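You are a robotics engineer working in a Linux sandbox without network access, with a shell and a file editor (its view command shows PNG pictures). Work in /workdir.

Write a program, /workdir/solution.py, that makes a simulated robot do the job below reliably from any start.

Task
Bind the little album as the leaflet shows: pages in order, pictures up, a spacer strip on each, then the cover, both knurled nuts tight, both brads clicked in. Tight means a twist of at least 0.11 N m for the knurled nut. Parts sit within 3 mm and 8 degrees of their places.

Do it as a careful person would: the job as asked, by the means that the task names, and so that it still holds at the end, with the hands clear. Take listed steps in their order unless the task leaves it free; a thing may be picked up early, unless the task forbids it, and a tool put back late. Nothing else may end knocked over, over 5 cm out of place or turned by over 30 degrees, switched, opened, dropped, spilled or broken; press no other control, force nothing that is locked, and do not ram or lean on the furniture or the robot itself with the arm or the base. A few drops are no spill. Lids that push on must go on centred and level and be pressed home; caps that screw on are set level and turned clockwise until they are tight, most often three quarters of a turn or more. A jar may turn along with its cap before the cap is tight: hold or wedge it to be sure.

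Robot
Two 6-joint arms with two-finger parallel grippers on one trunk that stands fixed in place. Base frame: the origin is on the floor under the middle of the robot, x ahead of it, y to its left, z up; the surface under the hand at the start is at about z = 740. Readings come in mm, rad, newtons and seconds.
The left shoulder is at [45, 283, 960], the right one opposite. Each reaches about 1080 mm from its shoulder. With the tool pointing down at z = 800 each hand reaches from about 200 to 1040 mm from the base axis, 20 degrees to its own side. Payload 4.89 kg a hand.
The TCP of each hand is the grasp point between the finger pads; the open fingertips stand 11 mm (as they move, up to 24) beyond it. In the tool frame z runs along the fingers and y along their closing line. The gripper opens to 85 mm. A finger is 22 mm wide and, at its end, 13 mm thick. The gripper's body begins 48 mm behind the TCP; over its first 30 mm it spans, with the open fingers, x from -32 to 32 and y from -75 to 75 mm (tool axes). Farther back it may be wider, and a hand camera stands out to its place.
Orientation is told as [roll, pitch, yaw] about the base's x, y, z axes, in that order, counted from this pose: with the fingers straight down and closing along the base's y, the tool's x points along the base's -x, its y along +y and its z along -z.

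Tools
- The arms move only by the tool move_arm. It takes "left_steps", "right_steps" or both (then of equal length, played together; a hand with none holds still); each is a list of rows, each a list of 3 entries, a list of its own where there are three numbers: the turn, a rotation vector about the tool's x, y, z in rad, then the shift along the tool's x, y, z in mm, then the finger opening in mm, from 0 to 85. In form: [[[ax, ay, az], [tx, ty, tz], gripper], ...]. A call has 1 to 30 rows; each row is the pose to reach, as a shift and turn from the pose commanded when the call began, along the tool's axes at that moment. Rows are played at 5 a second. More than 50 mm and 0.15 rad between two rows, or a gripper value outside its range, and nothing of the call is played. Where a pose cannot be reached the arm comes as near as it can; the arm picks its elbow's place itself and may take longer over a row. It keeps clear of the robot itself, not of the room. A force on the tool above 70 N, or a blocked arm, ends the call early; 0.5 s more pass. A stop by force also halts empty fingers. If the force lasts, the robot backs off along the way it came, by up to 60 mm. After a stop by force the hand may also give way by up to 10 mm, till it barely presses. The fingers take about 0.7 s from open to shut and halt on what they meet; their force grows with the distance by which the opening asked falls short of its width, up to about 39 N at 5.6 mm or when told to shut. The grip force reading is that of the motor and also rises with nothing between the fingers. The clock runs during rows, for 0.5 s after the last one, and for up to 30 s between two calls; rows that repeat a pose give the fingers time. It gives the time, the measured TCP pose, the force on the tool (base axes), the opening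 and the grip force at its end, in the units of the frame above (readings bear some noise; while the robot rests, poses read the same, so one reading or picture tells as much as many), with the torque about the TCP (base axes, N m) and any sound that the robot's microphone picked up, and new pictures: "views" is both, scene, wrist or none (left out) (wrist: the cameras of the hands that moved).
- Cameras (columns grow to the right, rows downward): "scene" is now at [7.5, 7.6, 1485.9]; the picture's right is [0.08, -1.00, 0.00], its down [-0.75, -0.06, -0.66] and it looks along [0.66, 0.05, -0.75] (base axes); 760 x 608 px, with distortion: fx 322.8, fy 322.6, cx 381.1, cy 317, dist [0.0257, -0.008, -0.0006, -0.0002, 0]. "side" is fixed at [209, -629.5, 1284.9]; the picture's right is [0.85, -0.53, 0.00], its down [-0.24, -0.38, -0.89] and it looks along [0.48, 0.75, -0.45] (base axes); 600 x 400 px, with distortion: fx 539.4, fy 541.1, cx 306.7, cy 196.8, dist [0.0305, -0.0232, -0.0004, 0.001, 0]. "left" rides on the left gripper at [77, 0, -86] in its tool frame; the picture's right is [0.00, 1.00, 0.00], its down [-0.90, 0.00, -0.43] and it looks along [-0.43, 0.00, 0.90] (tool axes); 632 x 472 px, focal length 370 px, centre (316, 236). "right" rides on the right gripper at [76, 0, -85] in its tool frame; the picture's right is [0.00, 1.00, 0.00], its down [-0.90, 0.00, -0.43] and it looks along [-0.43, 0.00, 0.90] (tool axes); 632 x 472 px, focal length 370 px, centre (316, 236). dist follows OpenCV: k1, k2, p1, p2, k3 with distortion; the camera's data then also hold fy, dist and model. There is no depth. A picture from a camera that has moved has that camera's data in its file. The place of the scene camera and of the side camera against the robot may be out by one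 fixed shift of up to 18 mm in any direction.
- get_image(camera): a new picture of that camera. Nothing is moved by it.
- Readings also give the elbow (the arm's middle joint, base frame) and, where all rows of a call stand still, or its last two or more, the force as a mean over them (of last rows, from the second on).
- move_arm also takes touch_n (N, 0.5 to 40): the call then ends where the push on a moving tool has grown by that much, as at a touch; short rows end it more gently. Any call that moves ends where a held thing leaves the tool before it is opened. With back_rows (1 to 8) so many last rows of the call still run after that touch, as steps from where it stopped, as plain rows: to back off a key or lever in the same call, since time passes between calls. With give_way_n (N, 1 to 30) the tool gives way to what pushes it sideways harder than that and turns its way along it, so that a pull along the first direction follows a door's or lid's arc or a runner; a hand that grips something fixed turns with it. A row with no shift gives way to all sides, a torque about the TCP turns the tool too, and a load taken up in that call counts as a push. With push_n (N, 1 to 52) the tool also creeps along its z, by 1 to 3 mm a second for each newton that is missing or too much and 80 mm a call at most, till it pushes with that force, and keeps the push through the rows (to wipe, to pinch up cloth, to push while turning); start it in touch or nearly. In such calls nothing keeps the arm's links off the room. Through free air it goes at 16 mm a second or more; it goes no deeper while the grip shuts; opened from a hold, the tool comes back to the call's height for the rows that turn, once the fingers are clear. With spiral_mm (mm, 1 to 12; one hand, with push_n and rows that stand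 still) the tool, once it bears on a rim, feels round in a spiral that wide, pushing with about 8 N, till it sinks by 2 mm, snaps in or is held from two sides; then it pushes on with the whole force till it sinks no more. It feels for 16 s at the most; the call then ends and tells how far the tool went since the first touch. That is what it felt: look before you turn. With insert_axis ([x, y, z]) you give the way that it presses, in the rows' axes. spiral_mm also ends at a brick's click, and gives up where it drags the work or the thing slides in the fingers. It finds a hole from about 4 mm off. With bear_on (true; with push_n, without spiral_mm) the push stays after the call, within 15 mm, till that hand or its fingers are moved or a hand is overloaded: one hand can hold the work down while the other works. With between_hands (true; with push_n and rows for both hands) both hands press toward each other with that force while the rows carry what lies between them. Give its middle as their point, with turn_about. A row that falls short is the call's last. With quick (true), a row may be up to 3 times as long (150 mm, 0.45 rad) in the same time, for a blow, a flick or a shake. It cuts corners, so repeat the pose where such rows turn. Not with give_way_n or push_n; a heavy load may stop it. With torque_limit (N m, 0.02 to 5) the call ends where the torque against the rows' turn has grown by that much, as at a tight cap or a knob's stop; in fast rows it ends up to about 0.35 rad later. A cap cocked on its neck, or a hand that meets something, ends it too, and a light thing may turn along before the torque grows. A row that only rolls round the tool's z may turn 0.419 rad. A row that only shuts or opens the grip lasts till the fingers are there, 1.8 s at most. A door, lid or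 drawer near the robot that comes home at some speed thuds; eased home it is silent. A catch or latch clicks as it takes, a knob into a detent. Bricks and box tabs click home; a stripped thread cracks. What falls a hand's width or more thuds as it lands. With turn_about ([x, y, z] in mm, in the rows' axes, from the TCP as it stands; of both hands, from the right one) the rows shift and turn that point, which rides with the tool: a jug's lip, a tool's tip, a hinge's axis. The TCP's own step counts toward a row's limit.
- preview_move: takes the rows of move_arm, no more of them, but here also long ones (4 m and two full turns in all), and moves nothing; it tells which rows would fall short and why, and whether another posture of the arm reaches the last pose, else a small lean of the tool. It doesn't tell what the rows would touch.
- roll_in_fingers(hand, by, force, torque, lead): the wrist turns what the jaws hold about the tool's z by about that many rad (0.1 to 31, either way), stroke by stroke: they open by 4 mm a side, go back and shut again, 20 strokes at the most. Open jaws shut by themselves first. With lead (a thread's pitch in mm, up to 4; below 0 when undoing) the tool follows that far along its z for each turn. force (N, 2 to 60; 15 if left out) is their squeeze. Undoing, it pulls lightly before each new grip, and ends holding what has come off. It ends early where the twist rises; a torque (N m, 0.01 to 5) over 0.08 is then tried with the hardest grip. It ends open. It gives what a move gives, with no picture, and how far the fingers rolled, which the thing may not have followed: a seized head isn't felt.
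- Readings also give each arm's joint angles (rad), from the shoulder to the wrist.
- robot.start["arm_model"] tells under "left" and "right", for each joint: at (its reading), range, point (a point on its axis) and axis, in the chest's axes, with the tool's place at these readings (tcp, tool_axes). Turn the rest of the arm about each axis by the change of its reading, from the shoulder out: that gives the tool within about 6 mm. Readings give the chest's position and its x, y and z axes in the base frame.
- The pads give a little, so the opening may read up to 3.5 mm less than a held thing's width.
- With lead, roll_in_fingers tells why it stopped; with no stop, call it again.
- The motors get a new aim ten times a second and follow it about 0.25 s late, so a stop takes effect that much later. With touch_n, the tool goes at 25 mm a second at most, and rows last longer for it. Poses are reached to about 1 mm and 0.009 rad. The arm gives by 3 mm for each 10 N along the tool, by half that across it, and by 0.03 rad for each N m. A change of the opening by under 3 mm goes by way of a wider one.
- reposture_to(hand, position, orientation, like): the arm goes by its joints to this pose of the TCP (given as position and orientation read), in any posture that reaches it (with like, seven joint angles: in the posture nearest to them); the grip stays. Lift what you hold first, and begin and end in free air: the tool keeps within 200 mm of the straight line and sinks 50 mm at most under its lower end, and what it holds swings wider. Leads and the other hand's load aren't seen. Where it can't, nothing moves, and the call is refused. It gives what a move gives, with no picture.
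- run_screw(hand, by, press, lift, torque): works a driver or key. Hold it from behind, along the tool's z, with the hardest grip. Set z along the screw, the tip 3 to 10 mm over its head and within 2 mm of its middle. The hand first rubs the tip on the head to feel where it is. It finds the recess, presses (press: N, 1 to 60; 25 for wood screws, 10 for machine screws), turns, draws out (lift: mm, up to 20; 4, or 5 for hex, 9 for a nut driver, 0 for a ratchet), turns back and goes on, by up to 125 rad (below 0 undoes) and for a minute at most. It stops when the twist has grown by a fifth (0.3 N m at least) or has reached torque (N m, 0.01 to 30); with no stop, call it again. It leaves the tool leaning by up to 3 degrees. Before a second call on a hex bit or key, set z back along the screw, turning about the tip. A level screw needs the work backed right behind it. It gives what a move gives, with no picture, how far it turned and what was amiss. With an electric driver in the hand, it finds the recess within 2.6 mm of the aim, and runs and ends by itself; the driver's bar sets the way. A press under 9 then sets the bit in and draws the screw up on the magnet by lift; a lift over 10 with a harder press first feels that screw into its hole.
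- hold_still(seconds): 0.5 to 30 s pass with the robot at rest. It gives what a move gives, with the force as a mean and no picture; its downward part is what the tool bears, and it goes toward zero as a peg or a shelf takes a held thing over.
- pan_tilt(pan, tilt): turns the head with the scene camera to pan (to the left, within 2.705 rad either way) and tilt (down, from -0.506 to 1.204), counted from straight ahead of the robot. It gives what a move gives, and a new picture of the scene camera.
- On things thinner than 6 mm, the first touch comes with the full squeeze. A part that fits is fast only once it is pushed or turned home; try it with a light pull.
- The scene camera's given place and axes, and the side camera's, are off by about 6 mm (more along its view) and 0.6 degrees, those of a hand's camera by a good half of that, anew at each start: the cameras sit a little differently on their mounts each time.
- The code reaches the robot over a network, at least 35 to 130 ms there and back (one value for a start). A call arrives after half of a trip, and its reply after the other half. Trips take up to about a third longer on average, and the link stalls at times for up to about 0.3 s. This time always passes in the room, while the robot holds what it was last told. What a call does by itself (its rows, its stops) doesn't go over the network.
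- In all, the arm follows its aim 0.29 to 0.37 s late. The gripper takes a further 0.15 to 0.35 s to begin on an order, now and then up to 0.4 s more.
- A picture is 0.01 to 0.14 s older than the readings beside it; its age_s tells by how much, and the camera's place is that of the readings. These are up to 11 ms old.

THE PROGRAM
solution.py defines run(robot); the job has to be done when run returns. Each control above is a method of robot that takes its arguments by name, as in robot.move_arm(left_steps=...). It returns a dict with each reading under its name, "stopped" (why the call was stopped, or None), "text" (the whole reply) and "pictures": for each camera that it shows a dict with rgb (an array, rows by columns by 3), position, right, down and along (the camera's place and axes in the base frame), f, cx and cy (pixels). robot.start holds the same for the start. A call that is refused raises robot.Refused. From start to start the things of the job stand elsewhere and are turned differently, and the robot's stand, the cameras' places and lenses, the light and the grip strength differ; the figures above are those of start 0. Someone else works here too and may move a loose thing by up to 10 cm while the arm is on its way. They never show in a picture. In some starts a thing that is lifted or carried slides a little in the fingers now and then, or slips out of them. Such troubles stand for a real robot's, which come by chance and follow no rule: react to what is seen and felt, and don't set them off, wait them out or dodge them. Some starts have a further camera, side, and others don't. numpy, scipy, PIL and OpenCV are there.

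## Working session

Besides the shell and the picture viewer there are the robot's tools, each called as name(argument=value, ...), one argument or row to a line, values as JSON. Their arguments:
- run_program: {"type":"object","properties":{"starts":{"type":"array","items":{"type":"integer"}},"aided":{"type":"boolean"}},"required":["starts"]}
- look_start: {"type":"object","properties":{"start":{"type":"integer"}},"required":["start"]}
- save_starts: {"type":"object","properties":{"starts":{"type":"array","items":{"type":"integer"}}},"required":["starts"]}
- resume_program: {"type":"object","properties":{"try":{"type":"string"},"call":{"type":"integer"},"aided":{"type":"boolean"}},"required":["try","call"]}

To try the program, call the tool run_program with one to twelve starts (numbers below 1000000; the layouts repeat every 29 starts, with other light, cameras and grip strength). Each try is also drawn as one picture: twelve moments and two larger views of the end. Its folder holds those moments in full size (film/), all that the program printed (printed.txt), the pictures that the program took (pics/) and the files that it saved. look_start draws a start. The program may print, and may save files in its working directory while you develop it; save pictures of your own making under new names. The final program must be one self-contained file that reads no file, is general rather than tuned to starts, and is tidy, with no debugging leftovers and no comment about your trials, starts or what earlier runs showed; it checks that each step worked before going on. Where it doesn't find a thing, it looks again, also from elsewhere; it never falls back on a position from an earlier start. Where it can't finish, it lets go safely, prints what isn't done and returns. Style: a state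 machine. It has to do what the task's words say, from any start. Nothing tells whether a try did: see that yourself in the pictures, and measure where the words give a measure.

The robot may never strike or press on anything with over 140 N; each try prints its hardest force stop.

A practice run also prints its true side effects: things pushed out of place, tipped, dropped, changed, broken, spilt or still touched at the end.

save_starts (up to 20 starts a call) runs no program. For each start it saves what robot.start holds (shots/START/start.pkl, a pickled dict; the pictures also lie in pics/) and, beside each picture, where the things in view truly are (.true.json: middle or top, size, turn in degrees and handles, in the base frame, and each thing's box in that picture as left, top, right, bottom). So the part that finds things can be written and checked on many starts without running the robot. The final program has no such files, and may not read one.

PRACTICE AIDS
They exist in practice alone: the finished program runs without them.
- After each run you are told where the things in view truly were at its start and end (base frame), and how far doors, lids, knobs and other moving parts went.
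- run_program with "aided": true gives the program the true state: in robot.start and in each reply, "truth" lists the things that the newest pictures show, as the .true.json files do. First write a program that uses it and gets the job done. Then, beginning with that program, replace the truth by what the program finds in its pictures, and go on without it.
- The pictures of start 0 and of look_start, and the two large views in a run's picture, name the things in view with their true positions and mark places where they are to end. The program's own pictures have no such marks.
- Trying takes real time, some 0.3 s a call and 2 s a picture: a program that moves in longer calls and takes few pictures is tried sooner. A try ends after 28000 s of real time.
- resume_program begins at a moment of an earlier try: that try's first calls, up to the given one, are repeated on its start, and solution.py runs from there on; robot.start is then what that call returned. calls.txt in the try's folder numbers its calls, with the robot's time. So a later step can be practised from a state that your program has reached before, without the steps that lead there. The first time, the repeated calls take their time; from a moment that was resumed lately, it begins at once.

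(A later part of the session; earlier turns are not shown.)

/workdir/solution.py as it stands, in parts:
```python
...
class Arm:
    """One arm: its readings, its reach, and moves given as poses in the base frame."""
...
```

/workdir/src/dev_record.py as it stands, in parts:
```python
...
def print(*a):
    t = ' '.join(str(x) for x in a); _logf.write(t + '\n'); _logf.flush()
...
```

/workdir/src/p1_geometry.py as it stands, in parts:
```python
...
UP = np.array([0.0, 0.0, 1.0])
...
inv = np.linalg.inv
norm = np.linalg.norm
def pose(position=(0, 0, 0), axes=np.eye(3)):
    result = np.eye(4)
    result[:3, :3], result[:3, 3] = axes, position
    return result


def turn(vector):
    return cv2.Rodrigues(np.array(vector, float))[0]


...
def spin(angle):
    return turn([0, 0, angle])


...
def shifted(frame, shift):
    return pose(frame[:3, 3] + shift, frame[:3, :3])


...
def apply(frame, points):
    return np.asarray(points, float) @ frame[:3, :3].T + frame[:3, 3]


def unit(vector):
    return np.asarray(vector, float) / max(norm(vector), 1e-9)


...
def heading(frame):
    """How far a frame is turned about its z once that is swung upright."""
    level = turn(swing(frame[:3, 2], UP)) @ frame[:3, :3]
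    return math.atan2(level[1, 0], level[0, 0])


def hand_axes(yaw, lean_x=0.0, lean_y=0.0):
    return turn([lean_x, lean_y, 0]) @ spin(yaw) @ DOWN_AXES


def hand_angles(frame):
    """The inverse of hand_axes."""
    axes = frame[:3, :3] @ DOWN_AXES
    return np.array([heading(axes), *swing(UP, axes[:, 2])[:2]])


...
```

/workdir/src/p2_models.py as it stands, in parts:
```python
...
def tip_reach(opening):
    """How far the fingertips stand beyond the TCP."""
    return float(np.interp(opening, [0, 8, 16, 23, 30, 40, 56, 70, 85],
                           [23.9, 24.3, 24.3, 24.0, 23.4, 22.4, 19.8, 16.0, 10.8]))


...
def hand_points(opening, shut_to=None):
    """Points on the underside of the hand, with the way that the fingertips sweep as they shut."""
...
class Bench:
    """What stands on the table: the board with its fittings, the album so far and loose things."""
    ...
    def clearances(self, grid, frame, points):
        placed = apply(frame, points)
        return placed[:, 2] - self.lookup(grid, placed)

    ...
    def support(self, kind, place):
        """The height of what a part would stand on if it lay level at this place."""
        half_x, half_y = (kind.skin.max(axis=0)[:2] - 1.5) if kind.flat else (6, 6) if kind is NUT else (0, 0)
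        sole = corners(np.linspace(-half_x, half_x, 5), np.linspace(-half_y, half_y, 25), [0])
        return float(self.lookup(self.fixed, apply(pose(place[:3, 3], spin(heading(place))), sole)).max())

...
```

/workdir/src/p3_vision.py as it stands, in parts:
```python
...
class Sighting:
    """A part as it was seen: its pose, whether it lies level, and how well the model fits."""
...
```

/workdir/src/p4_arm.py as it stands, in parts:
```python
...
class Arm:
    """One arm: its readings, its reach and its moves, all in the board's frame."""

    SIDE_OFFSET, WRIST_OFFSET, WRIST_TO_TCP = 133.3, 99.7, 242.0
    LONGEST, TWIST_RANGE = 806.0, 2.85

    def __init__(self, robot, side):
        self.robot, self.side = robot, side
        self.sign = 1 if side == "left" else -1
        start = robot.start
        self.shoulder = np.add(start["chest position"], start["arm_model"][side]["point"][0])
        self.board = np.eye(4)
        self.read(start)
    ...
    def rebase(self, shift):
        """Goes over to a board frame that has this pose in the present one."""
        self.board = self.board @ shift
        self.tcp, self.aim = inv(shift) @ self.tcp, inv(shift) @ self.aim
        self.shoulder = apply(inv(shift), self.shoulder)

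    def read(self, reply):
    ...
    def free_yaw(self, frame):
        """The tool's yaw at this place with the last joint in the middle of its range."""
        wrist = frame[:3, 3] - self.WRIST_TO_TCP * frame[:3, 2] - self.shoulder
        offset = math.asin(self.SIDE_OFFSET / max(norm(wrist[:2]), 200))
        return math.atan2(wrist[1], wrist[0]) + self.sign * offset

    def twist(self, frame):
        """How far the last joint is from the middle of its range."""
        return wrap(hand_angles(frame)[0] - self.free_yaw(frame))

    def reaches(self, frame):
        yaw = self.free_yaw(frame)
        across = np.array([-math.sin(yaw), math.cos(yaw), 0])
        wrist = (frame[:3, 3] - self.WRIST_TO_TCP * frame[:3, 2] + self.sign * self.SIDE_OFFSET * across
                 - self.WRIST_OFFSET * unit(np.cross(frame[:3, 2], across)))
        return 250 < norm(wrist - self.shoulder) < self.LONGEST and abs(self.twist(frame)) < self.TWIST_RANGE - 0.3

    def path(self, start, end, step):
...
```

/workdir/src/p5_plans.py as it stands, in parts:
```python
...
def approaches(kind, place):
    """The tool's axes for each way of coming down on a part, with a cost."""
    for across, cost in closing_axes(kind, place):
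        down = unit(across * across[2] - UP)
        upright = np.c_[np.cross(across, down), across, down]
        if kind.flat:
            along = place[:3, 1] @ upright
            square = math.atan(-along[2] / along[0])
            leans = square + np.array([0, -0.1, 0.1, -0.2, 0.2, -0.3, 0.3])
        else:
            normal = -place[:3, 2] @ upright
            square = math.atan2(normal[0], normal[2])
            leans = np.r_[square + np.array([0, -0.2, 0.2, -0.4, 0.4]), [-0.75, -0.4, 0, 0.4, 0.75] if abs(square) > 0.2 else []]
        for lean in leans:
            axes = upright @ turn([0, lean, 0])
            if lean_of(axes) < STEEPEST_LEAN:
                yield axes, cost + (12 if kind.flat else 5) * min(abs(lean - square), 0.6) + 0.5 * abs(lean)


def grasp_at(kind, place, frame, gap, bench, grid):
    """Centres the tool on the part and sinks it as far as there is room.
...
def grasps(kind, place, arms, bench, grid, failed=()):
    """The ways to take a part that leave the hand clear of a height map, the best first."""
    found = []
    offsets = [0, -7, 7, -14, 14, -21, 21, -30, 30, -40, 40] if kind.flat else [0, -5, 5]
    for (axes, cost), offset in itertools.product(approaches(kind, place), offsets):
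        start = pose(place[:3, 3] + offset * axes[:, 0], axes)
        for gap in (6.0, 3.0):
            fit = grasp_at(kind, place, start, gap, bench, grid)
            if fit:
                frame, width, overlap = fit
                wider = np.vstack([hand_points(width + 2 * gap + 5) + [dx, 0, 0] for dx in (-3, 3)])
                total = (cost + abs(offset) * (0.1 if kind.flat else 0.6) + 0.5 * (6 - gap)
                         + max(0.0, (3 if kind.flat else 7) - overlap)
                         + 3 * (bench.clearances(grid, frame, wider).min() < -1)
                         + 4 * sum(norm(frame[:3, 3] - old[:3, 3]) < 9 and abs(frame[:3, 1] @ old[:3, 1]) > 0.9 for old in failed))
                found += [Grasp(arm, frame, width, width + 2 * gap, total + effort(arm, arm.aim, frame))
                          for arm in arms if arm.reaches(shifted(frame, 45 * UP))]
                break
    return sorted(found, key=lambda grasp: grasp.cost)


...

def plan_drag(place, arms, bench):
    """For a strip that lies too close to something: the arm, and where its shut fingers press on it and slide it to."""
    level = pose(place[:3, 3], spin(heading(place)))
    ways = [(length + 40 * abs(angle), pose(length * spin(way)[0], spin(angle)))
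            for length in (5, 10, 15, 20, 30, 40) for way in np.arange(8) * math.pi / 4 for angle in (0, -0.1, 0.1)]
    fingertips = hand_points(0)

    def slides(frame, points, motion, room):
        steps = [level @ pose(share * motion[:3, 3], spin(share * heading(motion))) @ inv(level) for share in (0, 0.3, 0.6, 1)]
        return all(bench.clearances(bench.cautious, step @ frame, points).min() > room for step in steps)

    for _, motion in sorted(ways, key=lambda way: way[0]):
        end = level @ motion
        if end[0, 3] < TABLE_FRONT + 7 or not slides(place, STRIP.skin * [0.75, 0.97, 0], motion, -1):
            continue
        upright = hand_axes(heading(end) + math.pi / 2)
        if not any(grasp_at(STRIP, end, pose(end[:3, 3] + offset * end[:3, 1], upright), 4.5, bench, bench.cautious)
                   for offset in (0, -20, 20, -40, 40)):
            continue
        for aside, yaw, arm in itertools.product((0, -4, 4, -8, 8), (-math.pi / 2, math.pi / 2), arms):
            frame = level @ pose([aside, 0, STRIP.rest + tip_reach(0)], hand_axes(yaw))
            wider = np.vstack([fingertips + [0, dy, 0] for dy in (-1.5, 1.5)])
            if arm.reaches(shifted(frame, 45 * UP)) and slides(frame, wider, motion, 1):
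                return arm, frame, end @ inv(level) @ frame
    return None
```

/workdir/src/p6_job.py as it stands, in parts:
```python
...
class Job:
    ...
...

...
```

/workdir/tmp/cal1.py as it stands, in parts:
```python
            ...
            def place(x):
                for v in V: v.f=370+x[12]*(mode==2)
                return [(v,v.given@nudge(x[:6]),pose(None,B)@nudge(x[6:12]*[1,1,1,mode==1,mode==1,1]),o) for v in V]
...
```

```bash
    MOST_PLANS, MOST_SURVEYS = 14, 4
    SEATING_TORQUE, TIGHT_TORQUE = 0.07, 0.17

    def __init__(self, robot):
        self.robot, self.bench = robot, Bench()
        self.arms = [Arm(robot, side) for side in ("right", "left")]
        self.arm = self.arms[0]
        self.scene, self.head_poses = robot.start["pictures"]["scene"], list(self.HEAD_POSES)
        self.located = False
        self.guesses = {}       # for each kind, the poses where such a part may lie
        self.kind = None        # the kind of part of the present step
        self.sighting = None    # that part as it was last seen
        self.route = None       # the plan for it
        self.held = None        # its pose in the tool's frame while it is in the fingers
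        self.failed = []        # the grasps that did not work in this step
        self.plans = self.surveys = 0

    def run(self):
        state = State.LOCATE_BOARD
        while state is not State.END:
            try:
                state = getattr(self, state.name.lower())()
            except (Stuck, self.robot.Refused) as trouble:
                print(f"Stopped in {state.name}: {trouble}")
                state = State.END if state is State.GIVE_UP else State.GIVE_UP

    # -- Helpers -------------------------------------------------------------

    def use(self, arm):
        """Sends the other arm out of the way."""
        for other in self.arms:
            if other is not arm:
                other.park(self.bench)
        self.arm = arm
        return arm

    def load(self):
        return apply(self.held, self.kind.points)

    def look_again_at(self, place):
        self.guesses[self.kind].insert(0, place)
        return State.FIND

    def let_go(self):
        """Opens the fingers a little and returns where the part then is."""
        place = self.arm.tcp @ self.held
        self.arm.grip(min(self.route.grasp.width + 8, 85.0))
        self.held = None
        return place

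    def has_lost_part(self, stopped):
        return "left the tool" in stopped or not self.arm.holds()

    def touch_height(self, x, y, expected):
        """The height at which the shut fingers touch something at this spot."""
        arm, tip = self.arm, tip_reach(0)
        arm.opening = 0.0
        yaw = min((0.0, -math.pi / 2, math.pi / 2), key=lambda choice: abs(choice - hand_angles(arm.aim)[0]))
        arm.travel(pose([x, y, expected + tip + 10], hand_axes(yaw)), self.bench)
        arm.lower(expected + tip - 4, touch=3)
        return arm.tcp[2, 3] - tip

    # -- Finding the board ---------------------------------------------------

    def locate_board(self):
        votes, board = board_from_scene(self.scene) if self.scene else (0.0, None)
        self.scene = None
        if votes > 2.5:
            for arm in self.arms:
                arm.rebase(inv(arm.board) @ board)
            self.located = True
            return State.CALIBRATE
        if not self.head_poses:
            raise Stuck("the project board was not found")
        for arm in self.arms:
            arm.move(inv(arm.board) @ pose([400, arm.sign * 450, 1080], hand_axes(0)))
        pan, down = self.head_poses.pop(0)
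        self.scene = self.robot.pan_tilt(pan=pan, tilt=down)["pictures"]["scene"]
        return State.LOCATE_BOARD

    def calibrate(self):
        """Each arm measures the board, and its own camera's mount, from several sides of the jig."""
        for arm in self.arms:
            self.use(arm)
            jig = np.zeros(3)
            views = [arm.look(self.bench, jig, 300, 0)]
            felt = corners(np.arange(-170, 90, 4), np.arange(-300, 80, 4), [0])[:, None]
            in_view = views[0].sample(np.uint8(views[0].free), felt) > 0
            arm.felt = np.median(views[0].sample(log_tints(views[0].image), felt)[in_view], axis=0)
            views[0].update()
            score, shift = jig_from_view(views[0])
            if score < 0.6:
                return State.LOCATE_BOARD
            arm.rebase(shift)
            for distance, yaw, lean in ((215, -1.3, (0, 0)), (215, 0, (-0.4, 0)), (215, 1.3, (0, -0.1)), (230, 0, (0, 0.22))):
                views.append(arm.look(self.bench, jig, distance, arm.sign * yaw, lean=(arm.sign * lean[0], lean[1])))
            for reaches in ((14, 10, 6, 3), (6, 3, 2), (3, 2)):
                for view in views:
                    view.update()
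                numbers, count, share = fit_board(views, self.bench, np.array([5, 5, 5, 0.6, 0.6, 0.6, 10, 10, 1, 3]), reaches)
                arm.eye = arm.eye @ nudge(numbers[:6])
                arm.rebase(board_shift(numbers[6:]))
            if count < 300 or share < 0.7:
                arm.eye = arm.stated_eye.copy()
                return State.LOCATE_BOARD
            error = self.touch_height(-8, 0, BACK_COVER_TOP) - BACK_COVER_TOP
            note("cal", arm.side, arm.board[:3, 3], heading(arm.board), count, share, error)
            if abs(error) < 2.5:
                arm.rebase(pose(UP * error))
                arm.eye = pose(-UP * error) @ arm.eye
        return State.NEXT_STEP

    def follow_board(self, view):
        """Keeps up with the board if it has been nudged."""
        numbers, count, share = fit_board([view], self.bench, np.array([1e-3] * 6 + [4, 4, 1e-3, 1]), (8, 4, 2))
        note("board", numbers[6:], count, share)
        if count > 60 and share > 0.7 and norm(numbers[6:8]) + 0.4 * abs(numbers[9]) > 0.9:
            for arm in self.arms:
                arm.rebase(board_shift(numbers[6:]))
            view.update()

    # -- Finding a part ------------------------------------------------------

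    def next_step(self):
        if len(self.bench.placed) == len(LEAFLET_STEPS):
            return State.FINISH
        self.kind = LEAFLET_STEPS[len(self.bench.placed)]
        self.failed, self.plans, self.surveys = [], 0, 0
        return State.FIND

    def survey(self):
        """Looks over the whole table, each time from other places, and notes where the parts seem to lie."""
        if self.surveys == self.MOST_SURVEYS:
            raise Stuck(f"no {self.kind.name} was found")
        yaw, shift = [(0, (0, 0)), (0.7, (-40, 60)), (-0.7, (40, -60)), (0, (90, 0))][self.surveys]
        self.surveys += 1
        views = []
        for arm in sorted(self.arms, key=lambda arm: arm is not self.arm):
            self.use(arm)
            views += [arm.look(self.bench, np.r_[np.add(station, shift), 0], 330, yaw) for station in self.STATIONS[arm.side]]
        self.bench.note_loose(views, np.zeros(3), 700)
        for kind in {kind for kind in LEAFLET_STEPS[len(self.bench.placed):] if kind.flat == self.kind.flat}:
            heights = [kind.rest + z for z in ((RAIL_TOP,) if kind.family == "page" else (-BOARD_THICKNESS, 3))]
            found = spot(kind, views, self.bench, np.zeros(3), 520, heights)
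            found.sort(key=lambda pair: (pair[0] < 0.65, norm(pair[1][:2, 3]) if kind is STRIP else -pair[0]))
            note("survey", kind.name, [(round(score, 2), place[:2, 3]) for score, place in found])
            self.guesses[kind] = [place for _, place in found]
        return State.FIND

    def find(self):
        """Looks closely, from two sides, at the next spot where the part may lie."""
        kind, bench = self.kind, self.bench
        if not self.guesses.get(kind):
            return State.SURVEY
        guess = self.guesses[kind].pop(0)
        arm = self.use(self.arms[int(guess[1, 3] > 70)])
        for _ in range(3):
            centre = guess[:3, 3]
            middle = arm.free_yaw(pose(centre, hand_axes(0)))
            yaw = middle + wrap(heading(guess) + math.pi / 2 - middle, math.pi) if kind.flat else 0.0
            views = [arm.look(bench, centre, 210 if kind.flat else 180, yaw, aside) for aside in (-55, 55)]
            top = min(bench.fixed[bench.window(centre, 50)].max(), POST_TOP) if abs(centre[0]) < 90 else RAIL_TOP
            found = spot(kind, views, bench, centre, 170, kind.rest + np.arange(-BOARD_THICKNESS, max(top, RAIL_TOP) + 1, 9))
            found = [place for score, place in found if score > 0.55]
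            if not found:
                break
            guess = min(found, key=lambda place: norm(place[:2, 3] - centre[:2]))
            if norm(guess[:2, 3] - centre[:2]) < 30 and (not kind.flat or abs(wrap(heading(guess) + math.pi / 2 - yaw, math.pi)) < 0.6):
                self.sighting = fit_part(kind, views, bench, guess)
                note("seen", kind.name, self.sighting)
                if self.sighting.agreement < 0.7 or not bench.may_hold_parts(*self.sighting.place[:2, 3]):
                    break
                bench.note_loose(views, centre, 110, but=(kind, self.sighting.place))
                self.guesses[kind] = [other for other in self.guesses[kind] if norm(other[:2, 3] - guess[:2, 3]) > 12]
                return State.PLAN
        return State.FIND

    def plan(self):
        kind, sighting, bench = self.kind, self.sighting, self.bench
        self.plans += 1
        if self.plans > self.MOST_PLANS:
            raise Stuck(f"the {kind.name} could not be put in its place")
        if kind.flat and self.is_seated(sighting.place, 2.5):
            return self.accept(bench.seats(kind)[0])
        for grid in (bench.cautious, bench.fixed):
            options = grasps(kind, sighting.place, self.arms, bench, grid, self.failed)
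            self.route = plan_to_seat(kind, sighting, options, bench, grid) or plan_aside(kind, sighting, options, self.arms, bench)
            if self.route:
                note("plan", self.route)
                return State.PICK
            if kind is STRIP and grid is bench.cautious:
                self.route = plan_drag(sighting.place, self.arms, bench)
                if self.route:
                    return State.DRAG
        return State.FIND

    # -- Taking and carrying -------------------------------------------------

    def drag(self):
        """Slides a strip into the open with the shut fingertips."""
        arm, start, end = self.route
        self.use(arm).opening = 0.0
        arm.travel(shifted(start, 10 * UP), self.bench)
        arm.lower(start[2, 3] - 3, touch=3)
        if arm.tcp[2, 3] < start[2, 3] + 3:
            arm.move(at_height(end, arm.aim[2, 3]), step=2.0, push_n=4)
        return self.look_again_at(end @ inv(start) @ self.sighting.place)

    def pick(self):
        kind, place, grasp, bench = self.kind, self.sighting.place, self.route.grasp, self.bench
        arm = self.use(grasp.arm)
        arm.opening = grasp.opening
        above = at_height(grasp.frame, max(grasp.frame[2, 3] + 28, bench.safe_height(grasp.frame, hand_points(grasp.opening))))
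        arm.travel(above, bench, views="wrist")
        matcher = Matcher(kind, [View(arm)], bench, place)
        now = matcher.refine(place, [5, 5, 0, 0, 0, 10 * kind.flat], (3, 1), axes=np.eye(3))
        note("before", now[:3, 3] - place[:3, 3], wrap(heading(now) - heading(place)), matcher.agreement(now))
        if matcher.agreement(now) < 0.55 or norm(now[:3, 3] - place[:3, 3]) > 3 or abs(wrap(heading(now) - heading(place))) > 0.08:
            return self.look_again_at(place)
        arm.settle(above, within=0.9, tries=1)
        touched = arm.lower(grasp.frame[2, 3], touch=3)
        if arm.tcp[2, 3] > grasp.frame[2, 3] + 1.5:
            self.failed.append(grasp.frame)
            return self.look_again_at(place)
        arm.settle(at_height(grasp.frame, max(grasp.frame[2, 3], arm.tcp[2, 3] + 0.8)) if touched else grasp.frame, within=0.7, tries=1)
        self.held = inv(grasp.frame) @ place
        self.held[[0, 2], 3] = (inv(arm.tcp) @ place)[[0, 2], 3]
        arm.grip(grasp.width - 8 if self.route.to_seat else 0.0)
        if not arm.holds() or (self.route.to_seat and not -5 < arm.width - grasp.width < 2.5):
            self.failed.append(grasp.frame)
            return self.look_again_at(self.let_go())
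        return State.CARRY if self.route.to_seat else State.SET_ASIDE

    def carry(self):
        """Brings the part over its seat and sees whether it still lies in the fingers as it was taken."""
        kind, arm, bench = self.kind, self.arm, self.bench
        frame = self.route.goal @ inv(self.held)
        hover = at_height(frame, bench.safe_height(frame, np.vstack([hand_points(arm.width), self.load()])))
        if self.has_lost_part(arm.travel(hover, bench, self.load(), views="wrist")):
            return self.look_again_at(at_height(self.let_go(), kind.rest))
        view = View(arm)
        expected = view.hand @ self.held
        matcher = Matcher(kind, [view], bench, expected)
        seen = matcher.refine(expected, [8, 0.3, 8 if kind.flat else 0, 0, 30 if kind.flat else 0, 0], axes=view.hand[:3, :3])
        slide = (seen - expected)[:3, 3] @ view.hand[:3, :3]
        swung = norm(turn_vector(inv(expected) @ seen))
        note("in hand", slide, swung, matcher.agreement(seen), matcher.cost(expected), matcher.cost(seen))
        if norm(slide) > 3 or swung > 0.08 or matcher.agreement(seen) < 0.6:
            if matcher.agreement(seen) > 0.6:
                self.held = inv(view.hand) @ seen
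            return self.reroute()
        arm.settle(hover)
        return State.STACK if kind.flat else State.THREAD if kind is NUT else State.CLICK

    def reroute(self):
        """Changes the plan for the held part: it is to be put down and taken afresh."""
        spots, room = clear_spots(self.kind, self.arm.tcp, self.arms, self.bench)
        goal = aside_goal(self.kind, self.arm, self.held, self.route.grasp.width, spots, room, self.bench)
        if goal is None:
            raise Stuck(f"there is no room to put the {self.kind.name} down")
        self.route = Plan(self.route.grasp, goal, False)
        return State.SET_ASIDE

    def set_aside(self):
        arm, frame = self.arm, self.route.goal @ inv(self.held)
        if self.has_lost_part(arm.travel(shifted(frame, 15 * UP), self.bench, self.load())):
            return self.look_again_at(at_height(self.let_go(), self.kind.rest))
        if self.kind is STRIP and arm.width < 7:
            frame = at_height(frame, frame[2, 3] + 4) @ pose(axes=turn([0.45, 0, 0]))
            arm.move(shifted(frame, 15 * UP))
        if arm.lower(frame[2, 3] + 0.3, touch=2.5):
            arm.rise(0.7)
        return self.look_again_at(levelled(self.let_go(), self.kind.rest))

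    # -- Putting a part in its place -----------------------------------------

    def feed(self, z, slack, force):
        """Lowers the held part to a height of the tool, feeling for the way where it catches. Tells if it got there."""
        arm = self.arm
        for _ in range(3):
            arm.lower(z, touch=4)
            if arm.tcp[2, 3] < z + slack or not arm.holds():
                break
            arm.press(force, spiral_mm=3)
            if arm.tcp[2, 3] < z + slack or not arm.holds():
                break
        return arm.tcp[2, 3] < z + slack and arm.holds()

    def start_over(self):
        """After a part would not go in."""
        if not self.arm.holds():
            self.let_go()
            return self.look_again_at(self.route.goal)
        return self.reroute()

    def stack(self):
        frame = self.route.goal @ inv(self.held)
        lift = max(0.8, release_lift(self.bench, self.bench.cautious, frame, self.route.grasp.width))
        under_shoulder = COVER_TOP - 0.5 - (self.route.goal[2, 3] - self.kind.rest)
        if not self.feed(frame[2, 3] + lift, 2.0, 6) and self.arm.holds() and self.arm.tcp[2, 3] - frame[2, 3] > min(under_shoulder, 13):
            return self.start_over()
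        self.let_go()
        return State.CHECK

    def thread(self):
        """Sets the nut on its post and gives it the first turn."""
        arm, frame = self.arm, self.route.goal @ inv(self.held)
        if not self.feed(frame[2, 3] + THREAD_START - COVER_TOP - 2, 4.0, 5):
            return self.start_over()
        arm.roll(arm.twist(arm.aim) + arm.TWIST_RANGE, lead=THREAD_PITCH, torque_limit=self.SEATING_TORQUE)
        self.let_go()
        return State.TIGHTEN

    def tighten(self):
        """Runs the nut down stroke by stroke, then turns it slowly until it resists with the full torque."""
        arm, seated = self.arm, False
        post = [*self.route.goal[:2, 3], COVER_TOP + 4.5 + tip_reach(22)]
        for _ in range(18):
            arm.roll(arm.twist(arm.aim) - (1.0 if seated else arm.TWIST_RANGE) or 0.01)
            arm.settle(pose(post, hand_axes(hand_angles(arm.aim)[0])), within=0.7)
            arm.grip(14.0)
            if not arm.holds():
                break
            before = arm.torque[2]
            if seated:
                stopped = arm.roll(1.5, step=0.06, lead=THREAD_PITCH, torque_limit=self.TIGHT_TORQUE)
            else:
                stopped = arm.roll(arm.twist(arm.aim) + arm.TWIST_RANGE, lead=THREAD_PITCH, torque_limit=self.SEATING_TORQUE)
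            tight = seated and "torque" in stopped
            note("stroke", before, arm.torque[2], arm.twist(arm.tcp))
            seated = "torque" in stopped
            arm.grip(31.0)
            if tight:
                top = self.touch_height(*post[:2], COVER_TOP + 12)
                note("nut top", top)
                if top > COVER_TOP + 14:
                    raise Stuck("the knurled nut jammed above the cover")
                return State.CHECK
        arm.grip(31.0)
        return self.look_again_at(self.route.goal)

    def click(self):
        """Presses the brad into its hole until it snaps, or at least holds against a light pull."""
        arm, frame = self.arm, self.route.goal @ inv(self.held)
        arm.lower(frame[2, 3] - 1, touch=4)
        clicked = "snap" in arm.reply["text"]
        for force in (10, 16):
            if clicked or not arm.holds():
                break
            arm.press(force, spiral_mm=3)
            clicked = "snap" in arm.reply["text"]
        note("brad", clicked, arm.tcp[2, 3] - frame[2, 3])
        if not clicked and arm.holds() and arm.tcp[2, 3] < frame[2, 3] + 1.5:
            arm.move(shifted(frame, 1.5 * UP), step=1.0, rest=2)
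            clicked = arm.force[2] < -1.8
        if not clicked:
            return self.start_over()
        self.let_go()
        return State.CHECK

    def is_seated(self, place, height):
        return any(norm((place - seat)[:2, 3]) < 2.5 and abs((place - seat)[2, 3]) < height and tilt(place) < 0.3
                   and (not self.kind.flat or abs(wrap(heading(place) - heading(seat))) < 0.06) for seat in self.bench.seats(self.kind))

    def accept(self, seat):
        self.bench.placed.append((self.kind, seat))
        self.bench.refresh()
        return State.NEXT_STEP

    def check(self):
        """Looks at the album to see that the part sits where it belongs."""
        kind, seat, arm = self.kind, self.route.goal, self.arm
        view = arm.look(self.bench, seat[:3, 3], 200, hand_angles(arm.aim)[0] if abs(arm.twist(arm.aim)) < 2 else 0.0)
        self.follow_board(view)
        matcher = Matcher(kind, [view], self.bench, seat)
        place = matcher.refine(seat, [5, 5, 5, 10, 0, 10] if kind.flat else [5, 5, 0, 0, 0, 0])
        note("check", kind.name, (place - seat)[:3, 3], turn_vector(inv(seat) @ place), matcher.agreement(place))
        if matcher.agreement(place) > 0.65 and self.is_seated(place, 5):
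            return self.accept(seat)
        return self.look_again_at(seat)

    # -- Ending --------------------------------------------------------------

    def finish(self):
        for arm in sorted(self.arms, key=lambda arm: arm is not self.arm):
            arm.park(self.bench)
        print("The album is bound.")
        return State.END

    def give_up(self):
        left = LEAFLET_STEPS[len(self.bench.placed):]
        print("Not done:", ", ".join(kind.name for kind in left))
        if self.held is not None:
            self.arm.lower(tip_reach(0) - BOARD_THICKNESS, touch=3)
            self.let_go()
        if self.located:
            for arm in sorted(self.arms, key=lambda arm: arm is not self.arm):
                arm.park(self.bench)
        return State.END


def run(robot):
    Job(robot).run()
EOF
python - <<'EOF'
s=open('/workdir/src/dev_record.py').read()
s=s.replace("class Recorder:",'''def _fmt(x):
    if isinstance(x, (float, np.floating)): return '%.3f' % x
    if isinstance(x, Sighting): return 'at %s yaw %.2f tilt %.2f level %s agr %.2f' % (x.place[:3, 3], heading(x.place), tilt(x.place), x.level, x.agreement)
    if isinstance(x, Plan):
        g = x.grasp; return '%s at %s ang %s w %.1f open %.1f cost %.1f -> %s %s yaw %.2f tilt %.2f' % (g.arm.side, g.frame[:3, 3], hand_angles(g.frame), g.width, g.opening, g.cost, 'seat' if x.to_seat else 'ASIDE', x.goal[:3, 3], heading(x.goal), tilt(x.goal))
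    return x
def note(*a): print(' *', *[_fmt(x) for x in a])
def _wrap_state(name):
    f = getattr(Job, name)
    def g(self):
        self.robot.tag = name; print(name.upper(), self.kind.name if self.kind else '', '#%d' % len(self.robot.calls))
        self.robot.frames.append((len(self.robot.calls), [(a.side, a.eye, a.board, a.felt) for a in self.arms], [(LEAFLET_STEPS.index(k), p) for k, p in self.bench.placed], self.held, self.sighting))
        return f(self)
    setattr(Job, name, g)
for _s in State:
    if _s is not State.END: _wrap_state(_s.name.lower())
class Recorder:''')
s=s.replace("s.calls = []; s.tag = ''","s.calls = []; s.tag = ''; s.frames = []")
s=s.replace("pickle.dump(rec.calls, open('calls.pkl', 'wb'))","pickle.dump(rec.calls, open('calls.pkl', 'wb'))\n        pickle.dump([(n, a, p, h, None if g is None else g.place) for n, a, p, h, g in rec.frames], open('frames.pkl', 'wb'))")
s=s.replace('''    _logf.write(' '.join(str(x) for x in a) + '\\n'); _logf.flush()''','''    t = ' '.join(str(x) for x in a); _logf.write(t + '\\n'); _logf.flush()
    if t.startswith(('Stopped', 'Not done', 'The album')): builtins.print(t)''')
open('/workdir/src/dev_record.py','w').write(s)
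EOF
cat > tmp/t9.py <<'EOF'
# planner on the true layouts
exec(open('/workdir/dev/off.py').read())
import json
KIND={k.name:k for k in LEAFLET_STEPS}
for s in [int(a) for a in sys.argv[1:]] or range(29):
    st=pickle.load(open(f'shots/{s}/start.pkl','rb')); T={}
    for f in glob.glob(f'shots/{s}/pics/*.true.json'):
        for t in json.load(open(f))['things']:
            if t['name'] in KIND: T[t['name'],tuple(t['centre'])]=t
    B=np.array([t for t in T.values() if t['name']=='purple page'][0]['centre'])+[32,-152,-12.]
    arms=[Arm(types.SimpleNamespace(start=st),x) for x in('right','left')]
    for a in arms: a.rebase(pose(B))
    bench=Bench(); parts=[]
    for t in T.values():
        k=KIND[t['name']]; P=pose(np.array(t['centre'])-B,spin(math.radians(t['yaw']+90)))
        if t['tilt']<2: P[2,3]=bench.support(k,P)+k.rest
        parts.append([k,P,t['tilt']])
    out=[]; t0=time.time()
    for k in LEAFLET_STEPS:
        p=min([p for p in parts if p[0] is k],key=lambda p:norm(p[1][:2,3])); parts=[q for q in parts if q is not p]
        m=np.zeros(bench.SHAPE,np.uint8)
        for q in parts: cv2.fillConvexPoly(m,cv2.convexHull(np.round(apply(q[1],q[0].points)[:,1::-1]-bench.ORIGIN[::-1]).astype(np.int32)),1)
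        bench.loose=cv2.dilate(m,np.ones((3,3)))>0; bench.refresh(); P=p[1]; txt=''
        if p[2]>=2: txt='~'
        else:
          for it in range(4):
            for a in arms: a.aim=pose([-200,a.sign*440,220],hand_axes(0))
            a=arms[int(P[1,3]>70)]; a.aim=a.viewpoint(P[:3,3],210,0)
            S=Sighting(P,True,1); R=None
            for grid in(bench.cautious,bench.fixed):
                o=grasps(k,P,arms,bench,grid); R=plan_to_seat(k,S,o,bench,grid) or plan_aside(k,S,o,arms,bench)
                if R: break
                if k is STRIP and grid is bench.cautious:
                    R=plan_drag(P,arms,bench)
                    if R: break
                txt+='!'
            if R is None: txt+='NONE%s'%P[:2,3]; break
            if isinstance(R,tuple): P2=R[2]@inv(R[1])@P; txt+='drag%s>'%np.round(P2[:2,3]-P[:2,3]); P=P2; continue
            g=R.grasp; h=inv(g.frame)@P
            txt+=g.arm.side[0].upper()+('o%.0f'%h[0,3] if abs(h[0,3])>1 and not lean_of(g.frame)>0.01 else '')+('l%.1f'%lean_of(g.frame) if lean_of(g.frame)>0.01 else '')+('n' if g.opening-g.width<8 else '')+('p' if k is BRAD and g.width>20 else '')
            if R.to_seat: break
            txt+='>%d,%d>'%tuple(R.goal[:2,3]); P=levelled(R.goal,k.rest)
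        out.append(k.name[0 if k.flat else -3]+':'+txt)
        bench.placed.append((k,R.goal if p[2]<2 and isinstance(R,Plan) and R.to_seat else bench.seats(k)[0]))
    print(s,B[:2],' '.join(out),'%.0fs'%(time.time()-t0),flush=True)
EOF
python tmp/t9.py 0 1 4 8
```

```text
0 [733. 105.] r:L s:Rl0.2>80,-30>R y:L s:R b:L s:R g:L s:~ p:L s:~ f:L n:R n:R r:R r:R 7s
1 [833. -95.] r:Ll0.2 s:!!NONE[91.  5.] y:R s:R b:Ll0.2 s:R g:R s:~ p:R s:Ro14 f:Ll0.2 n:R n:R r:~ r:R 5s
4 [633. -95.] r:L s:~ y:L s:drag[-7.  7.]>Ro-30n>-150,40>R b:L s:R g:L s:~ p:L s:~ f:L n:R n:R r:R r:R 7s
8 [833. 105.] r:L s:~ y:L s:Ro21>-60,-150>L b:L s:Rl0.1>-60,-150>L g:L s:~ p:L s:~ f:L n:Rl0.2>-90,-50>L n:R>-150,-310>L r:R r:Lo-5 12s
```

```bash
cd /workdir && cat > tmp/t10.py <<'EOF'
exec(open('/workdir/dev/off.py').read())
st=pickle.load(open(f'shots/1/start.pkl','rb'))
arms=[Arm(types.SimpleNamespace(start=st),x) for x in('right','left')]
for a in arms: a.rebase(pose([833,-95,749])); print(a.shoulder)
a=arms[0]
for x in (20,60,80,90,100,120):
    print(x,[z for z in range(20,140,10) if a.reaches(pose([x,5,z],hand_axes(0)))][-1:])
for s in range(29):
    st=pickle.load(open(f'shots/{s}/start.pkl','rb')); print(s,st['chest position'],end=' ')
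EOF
python tmp/t10.py
```

```text
[-772.9 -325.   211. ]
[-772.9  515.   211. ]
20 [130]
60 [130]
80 []
90 []
100 []
120 []
0 [0.0, -0.1, 960.0] 1 [0.1, -0.0, 960.0] 2 [0.2, 0.1, 959.9] 3 [0.3, 0.1, 959.9] 4 [0.0, -0.0, 959.9] 5 [0.1, 0.0, 959.9] 6 [-0.1, -0.2, 960.0] 7 [-0.1, 0.0, 960.0] 8 [-0.1, 0.1, 960.0] 9 [0.1, -0.1, 959.9] 10 [0.1, 0.1, 959.9] 11 [0.2, 0.1, 960.0] 12 [0.0, -0.0, 960.0] 13 [0.1, 0.1, 960.0] 14 [-0.1, 0.0, 959.9] 15 [0.2, -0.2, 960.1] 16 [-0.1, 0.0, 960.1] 17 [0.2, -0.2, 959.9] 18 [0.0, 0.1, 960.0] 19 [-0.0, -0.1, 960.0] 20 [0.1, -0.1, 960.0] 21 [0.2, -0.0, 960.0] 22 [-0.1, 0.0, 960.0] 23 [-0.1, 0.1, 960.1] 24 [-0.1, -0.1, 960.0] 25 [0.0, -0.1, 959.9] 26 [-0.1, -0.1, 959.9] 27 [-0.2, -0.1, 960.1] 28 [-0.1, -0.1, 960.1] 
```

```bash
cd /workdir && cat > tmp/t10.py <<'EOF'
exec(open('/workdir/dev/off.py').read())
st=pickle.load(open(f'shots/1/start.pkl','rb'))
arms=[Arm(types.SimpleNamespace(start=st),x) for x in('right','left')]
for a in arms: a.rebase(pose([833,-95,749]))
self=arms[0]; bench=Bench(); P=pose([91,5,2],spin(math.radians(15)))
def d(frame):
    yaw = self.free_yaw(frame)
    across = np.array([-math.sin(yaw), math.cos(yaw), 0])
    wrist = (frame[:3, 3] - self.WRIST_TO_TCP * frame[:3, 2] + self.sign * self.SIDE_OFFSET * across- self.WRIST_OFFSET * unit(np.cross(frame[:3, 2], across)))
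    return norm(wrist - self.shoulder)
for axes,cost in approaches(STRIP,P):
    for off in (-40,0,40):
        f=grasp_at(STRIP,P,pose(P[:3,3]+off*axes[:,0],axes),6,bench,bench.cautious)
        print(hand_angles(axes),off,None if f is None else ('%.1f %.1f'%f[1:],d(f[0]).round(),d(shifted(f[0],45*UP)).round()))
EOF
python tmp/t10.py | head -21; python - <<'EOF'
import pickle,numpy as np
st=pickle.load(open('/workdir/shots/1/start.pkl','rb'))
m=st['arm_model']['right']
for k,v in m.items(): print(k,v)
EOF
```

```text
[-1.31  0.    0.  ] -40 ('16.0 3.2', np.float64(814.0), np.float64(818.0))
[-1.31  0.    0.  ] 0 ('16.0 3.2', np.float64(817.0), np.float64(822.0))
[-1.31  0.    0.  ] 40 ('16.0 3.2', np.float64(822.0), np.float64(827.0))
[-1.31 -0.1  -0.03] -40 ('16.0 3.2', np.float64(816.0), np.float64(820.0))
[-1.31 -0.1  -0.03] 0 ('16.0 3.2', np.float64(820.0), np.float64(825.0))
[-1.31 -0.1  -0.03] 40 ('16.0 3.1', np.float64(827.0), np.float64(831.0))
[-1.31  0.1   0.03] -40 None
[-1.31  0.1   0.03] 0 ('16.0 3.2', np.float64(815.0), np.float64(819.0))
[-1.31  0.1   0.03] 40 ('16.0 3.2', np.float64(819.0), np.float64(823.0))
[-1.31 -0.19 -0.05] -40 ('16.0 3.2', np.float64(818.0), np.float64(823.0))
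[-1.31 -0.19 -0.05] 0 ('16.0 3.0', np.float64(824.0), np.float64(828.0))
[-1.31 -0.19 -0.05] 40 ('16.0 2.8', np.float64(832.0), np.float64(836.0))
[-1.31  0.19  0.05] -40 None
[-1.31  0.19  0.05] 0 ('16.0 3.0', np.float64(813.0), np.float64(818.0))
[-1.31  0.19  0.05] 40 ('16.0 3.2', np.float64(816.0), np.float64(820.0))
[-1.31 -0.29 -0.08] -40 ('16.0 2.7', np.float64(821.0), np.float64(825.0))
[-1.31 -0.29 -0.08] 0 ('16.0 2.8', np.float64(828.0), np.float64(832.0))
[-1.31 -0.29 -0.08] 40 ('16.0 2.8', np.float64(837.0), np.float64(841.0))
[-1.31  0.29  0.08] -40 None
[-1.31  0.29  0.08] 0 ('16.0 2.8', np.float64(812.0), np.float64(816.0))
[-1.31  0.29  0.08] 40 ('16.0 2.7', np.float64(814.0), np.float64(818.0))
at [-0.13579, 0.24243, 0.0, 1.59488, 1.8387, 1.57324, -0.13666]
range [[-2.96706, 2.96706], [-1.65806, 1.95477], [0.0, 0.0], [0.03491, 2.86234], [-1.15192, 4.76475], [-2.96706, 2.96706], [-3.05433, 3.05433]]
point [[60.0, -420.0, 0.0], [78.7, -283.3, 0.0], [78.7, -283.3, 0.0], [162.1, -426.9, 412.6], [536.7, -478.1, 309.3], [553.9, -352.2, 309.3], [653.1, -366.0, 209.4]]
axis [[0.0, 0.0, 1.0], [0.1354, 0.9908, 0.0], [0.0, 0.0, 0.0], [0.1354, 0.9908, 0.0], [-0.1354, -0.9908, 0.0], [-0.9908, 0.1354, -0.0013], [0.001, -0.0026, -1.0]]
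slides [False, False, False, False, False, False, False]
tcp [653.3, -366.4, 67.4]
tool_axes [[-1.0, -0.0009, -0.001], [-0.0009, 1.0, -0.0026], [0.001, -0.0026, -1.0]]
```

```bash
cd /workdir && python - <<'EOF'
s=open('src/p5_plans.py').read()
s=s.replace("leans = square + np.array([0, -0.1, 0.1, -0.2, 0.2, -0.3, 0.3])","leans = square + np.array([0, -0.1, 0.1, -0.2, 0.2, -0.35, 0.35, -0.55, 0.55])")
s=s.replace("for arm in arms if arm.reaches(shifted(frame, 45 * UP))]","for arm in arms if arm.reaches(shifted(frame, 30 * UP))]")
a=s.index("def plan_drag(")
s=s[:a]+'''def plan_drag(place, arms, bench):
    """For a strip that is hemmed in or too far: the arm, and where its shut fingers press on it and slide it to."""
    level = pose(place[:3, 3], spin(heading(place)))
    ways = [(length + 40 * abs(angle), pose(length * spin(way)[0], spin(angle)))
            for length in (5, 10, 15, 20, 30, 45, 60) for way in np.arange(8) * math.pi / 4 for angle in (0, -0.1, 0.1, -0.4, 0.4)]
    fingertips = np.vstack([hand_points(0) + [0, dy, 0] for dy in (-1.5, 1.5)])

    def slides(frame, points, motion, room):
        steps = [level @ pose(share * motion[:3, 3], spin(share * heading(motion))) @ inv(level) for share in np.linspace(0, 1, 6)]
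        return all(bench.clearances(bench.cautious, step @ frame, points).min() > room for step in steps)

    def can_be_taken(end):
        for yaw, offset in itertools.product((-math.pi / 2, math.pi / 2), (0, -20, 20, -40, 40)):
            start = pose(end[:3, 3] + offset * end[:3, 1], hand_axes(heading(end) + yaw))
            fit = grasp_at(STRIP, end, start, 4.5, bench, bench.cautious)
            if fit and any(arm.reaches(shifted(fit[0], 50 * UP)) for arm in arms):
                return True
        return False

    for _, motion in sorted(ways, key=lambda way: way[0]):
        end = level @ motion
        if end[0, 3] < TABLE_FRONT + 7 or not slides(place, STRIP.skin * [0.75, 0.97, 0], motion, -1) or not can_be_taken(end):
            continue
        for lean, aside, side, arm in itertools.product((0, 0.3, 0.5), (0, -4, 4, -8, 8), (-1, 1), arms):
            if lean:
                axes = hand_axes(heading(level) + (side + 1) * math.pi / 2) @ turn([0, lean, 0])
            else:
                axes = hand_axes(heading(level) + side * math.pi / 2)
            contact = [11 * np.sign(-axes[2, 0]) if lean else 0, 0, tip_reach(0)]
            frame = pose(apply(level, [aside, 0, STRIP.rest]) - axes @ contact, axes)
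            if arm.reaches(shifted(frame, 30 * UP)) and slides(frame, fingertips, motion, 1):
                return arm, frame, end @ inv(level) @ frame
    return None


'''
open('src/p5_plans.py','w').write(s)
s=open('tmp/t9.py').read()
s=s.replace("if p[2]>=2: txt='~'\n        else:","if p[2]>=2: txt='~'; P[2,3]=bench.support(k,P)+k.rest\n        if True:")
s=s.replace("S=Sighting(P,True,1)","S=Sighting(P,p[2]<2 or it>0,1)")
s=s.replace("R.goal if p[2]<2 and isinstance","R.goal if isinstance")
open('tmp/t9.py','w').write(s)
EOF
(python tmp/t9.py $(seq 0 2 28) > tmp/a.txt &  python tmp/t9.py $(seq 1 2 28) > tmp/b.txt; wait); sort -n tmp/a.txt tmp/b.txt | sed 's/ [rybgpf]:L / /g; s/ [rybgpf]:L / /g'
```

```text
0 [733. 105.] s:Rl0.2>80,-30>R s:R s:R s:~R>-20,-150>R s:~R>30,-310>R n:R n:R r:R r:R 11s
1 [833. -95.] r:Ll0.2 s:Ll0.4>-90,30>R y:R s:R b:Ll0.2 s:R g:R s:~R>50,-150>R p:R s:Ro14 f:Ll0.2 n:R n:R r:~!Rl0.2p>80,-150>R r:R 9s
2 [833.   5.] s:R s:~R>-60,-150>R s:R s:~R>60,-310>R s:R n:Rl0.2>60,-150>R n:R>-170,-240>L r:R r:R 9s
3 [733.  55.] s:Rl0.1 s:R s:Ro14 s:R s:~R>-10,-310>R n:R n:R r:R r:~R 9s
4 [633. -95.] s:~R>80,-50>R s:drag[-7.  7.]>Ro-30n>-150,40>R s:R s:~R>-140,-280>R s:~R>50,-310>R n:R n:R r:R r:R 8s
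5 [733.   5.] s:R s:~R>-60,-150>R s:R s:R s:~R>-150,-300>R n:R n:R r:R r:Rp 7s
6 [683.  55.] s:R s:Ro40n>50,-150>R s:R s:R s:R n:R n:R r:R r:Rl0.2 12s
7 [633.   5.] s:R s:R s:R s:R s:R n:R n:R r:R r:R 8s
8 [833. 105.] s:~Rl0.4>-90,-50>L s:Ro21>-60,-150>L s:Rl0.1>-60,-150>L s:~R>-140,-290>L s:~R>-150,-290>L n:Rl0.2>-90,-50>L n:R>-150,-310>L r:R r:Lo-5 14s
9 [733.   5.] s:R s:R s:Ro21 s:drag[10.  0.]>Ro30n>70,-300>R s:drag[ 0. -5.]>Ro-30n>60,-310>R n:R n:R r:R r:R 10s
10 [733.   5.] s:R s:Ro7 s:R s:R s:~R>-10,-310>R n:R n:R r:R r:R 6s
11 [683.   5.] s:R s:R s:R s:R s:~R>-10,-310>R n:R n:~Rl0.4>50,-310>R r:R r:R 9s
12 [683. -45.] r:Lo7 s:R s:Ro-7 s:Rl0.4>-140,-50>R s:R s:R n:R n:R r:Ro-5 r:R 6s
13 [733. 105.] s:Ro7 s:Ro21 s:R s:R s:~R>-10,-310>R n:R n:R r:R 6s
14 [683. -95.] s:Rl0.2 y:Lo-7n s:R s:~R>-60,-150>R s:R s:L n:R n:R r:R r:R 8s
15 [633. -95.] s:R s:~R>-120,-150>R s:R s:~R>0,-310>R s:~R>-150,-300>R n:R n:R r:R r:R 7s
16 [683.  55.] s:R s:R s:R s:R s:~R>-10,-310>R n:R n:~!Rl0.2>70,-250>R r:R r:R 9s
17 [683. -95.] s:Rl0.1 s:~R>-90,-50>R s:~R>-110,-150>R s:R s:R n:R n:R r:R r:R 9s
18 [783. -95.] s:R s:~R>60,-150>R s:~R>60,-250>R s:~R>70,-260>R s:R n:R n:R r:R r:R 8s
19 [783. -45.] s:~R>-140,-50>R s:Ro-7 s:R s:R s:Rn n:R n:R r:R r:~R 7s
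20 [733.   5.] s:R s:R s:~R>-120,-150>R s:R s:R n:R n:R r:R r:R 8s
21 [633. -45.] s:R s:R s:R s:R s:R n:R n:R r:~Rl0.2 r:R 6s
22 [833.  55.] s:L s:L s:Rl0.2 s:~R>-60,-150>L s:~R>-150,-270>L n:R>-50,-150>L n:R>-150,-270>L r:~Rl0.2 r:R 13s
23 [683.   5.] s:Ro14 s:R s:R s:R s:Ro14 n:R n:R r:R r:R 7s
24 [833. -95.] r:Ll0.2 s:Ll0.4>-90,0>R y:R s:~R>-120,-150>R b:Ll0.2 s:~R>50,-150>R g:R s:R p:R s:~R>-10,-310>R f:Ll0.2 n:R n:R r:R r:Rl0.2 10s
25 [733. 105.] s:R s:R s:~R>-120,-150>R s:R s:R n:R n:R r:R r:R 9s
26 [833. 105.] s:L s:Rl0.4>-90,-20>L s:L s:L s:R>-10,-150>L n:Rl0.4>-10,-150>L n:L r:Rl0.4>30,-150>R r:R>-10,-150>L 10s
27 [833.  55.] s:~R>-50,-150>L s:~R>-120,-60>L s:L s:~R>-60,-150>L s:~R>-150,-270>L n:Rl0.4>-90,10>L n:R>-60,-150>L r:R r:~Rl0.2>-50,-150>L 12s
28 [733.  55.] s:R s:Ro30>-10,-250>R s:R s:R s:~R>-10,-310>R n:R n:R r:R r:Rl0.2 8s
```

```bash
cd /workdir && python - <<'EOF'
s=open('src/p4_arm.py').read()
s=s.replace('''        return 250 < norm(wrist - self.shoulder) < self.LONGEST and abs(self.twist(frame)) < self.TWIST_RANGE - 0.3
''','''        return (250 < norm(wrist - self.shoulder) < self.LONGEST and self.sign * frame[1, 3] > -self.MOST_ACROSS
                and abs(self.twist(frame)) < self.TWIST_RANGE - 0.3)
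''')
s=s.replace("LONGEST, TWIST_RANGE = 806.0, 2.85","LONGEST, TWIST_RANGE, MOST_ACROSS = 806.0, 2.85, 190.0")
open('src/p4_arm.py','w').write(s)
EOF
cat > dev/build.sh <<'EOF'
cd /workdir && cat src/p[1-9]*.py src/dev_record.py > solution.py && python -m py_compile solution.py && wc -l solution.py
EOF
sh dev/build.sh; python -m pyflakes solution.py 2>/dev/null
```

```text
1590 solution.py
```

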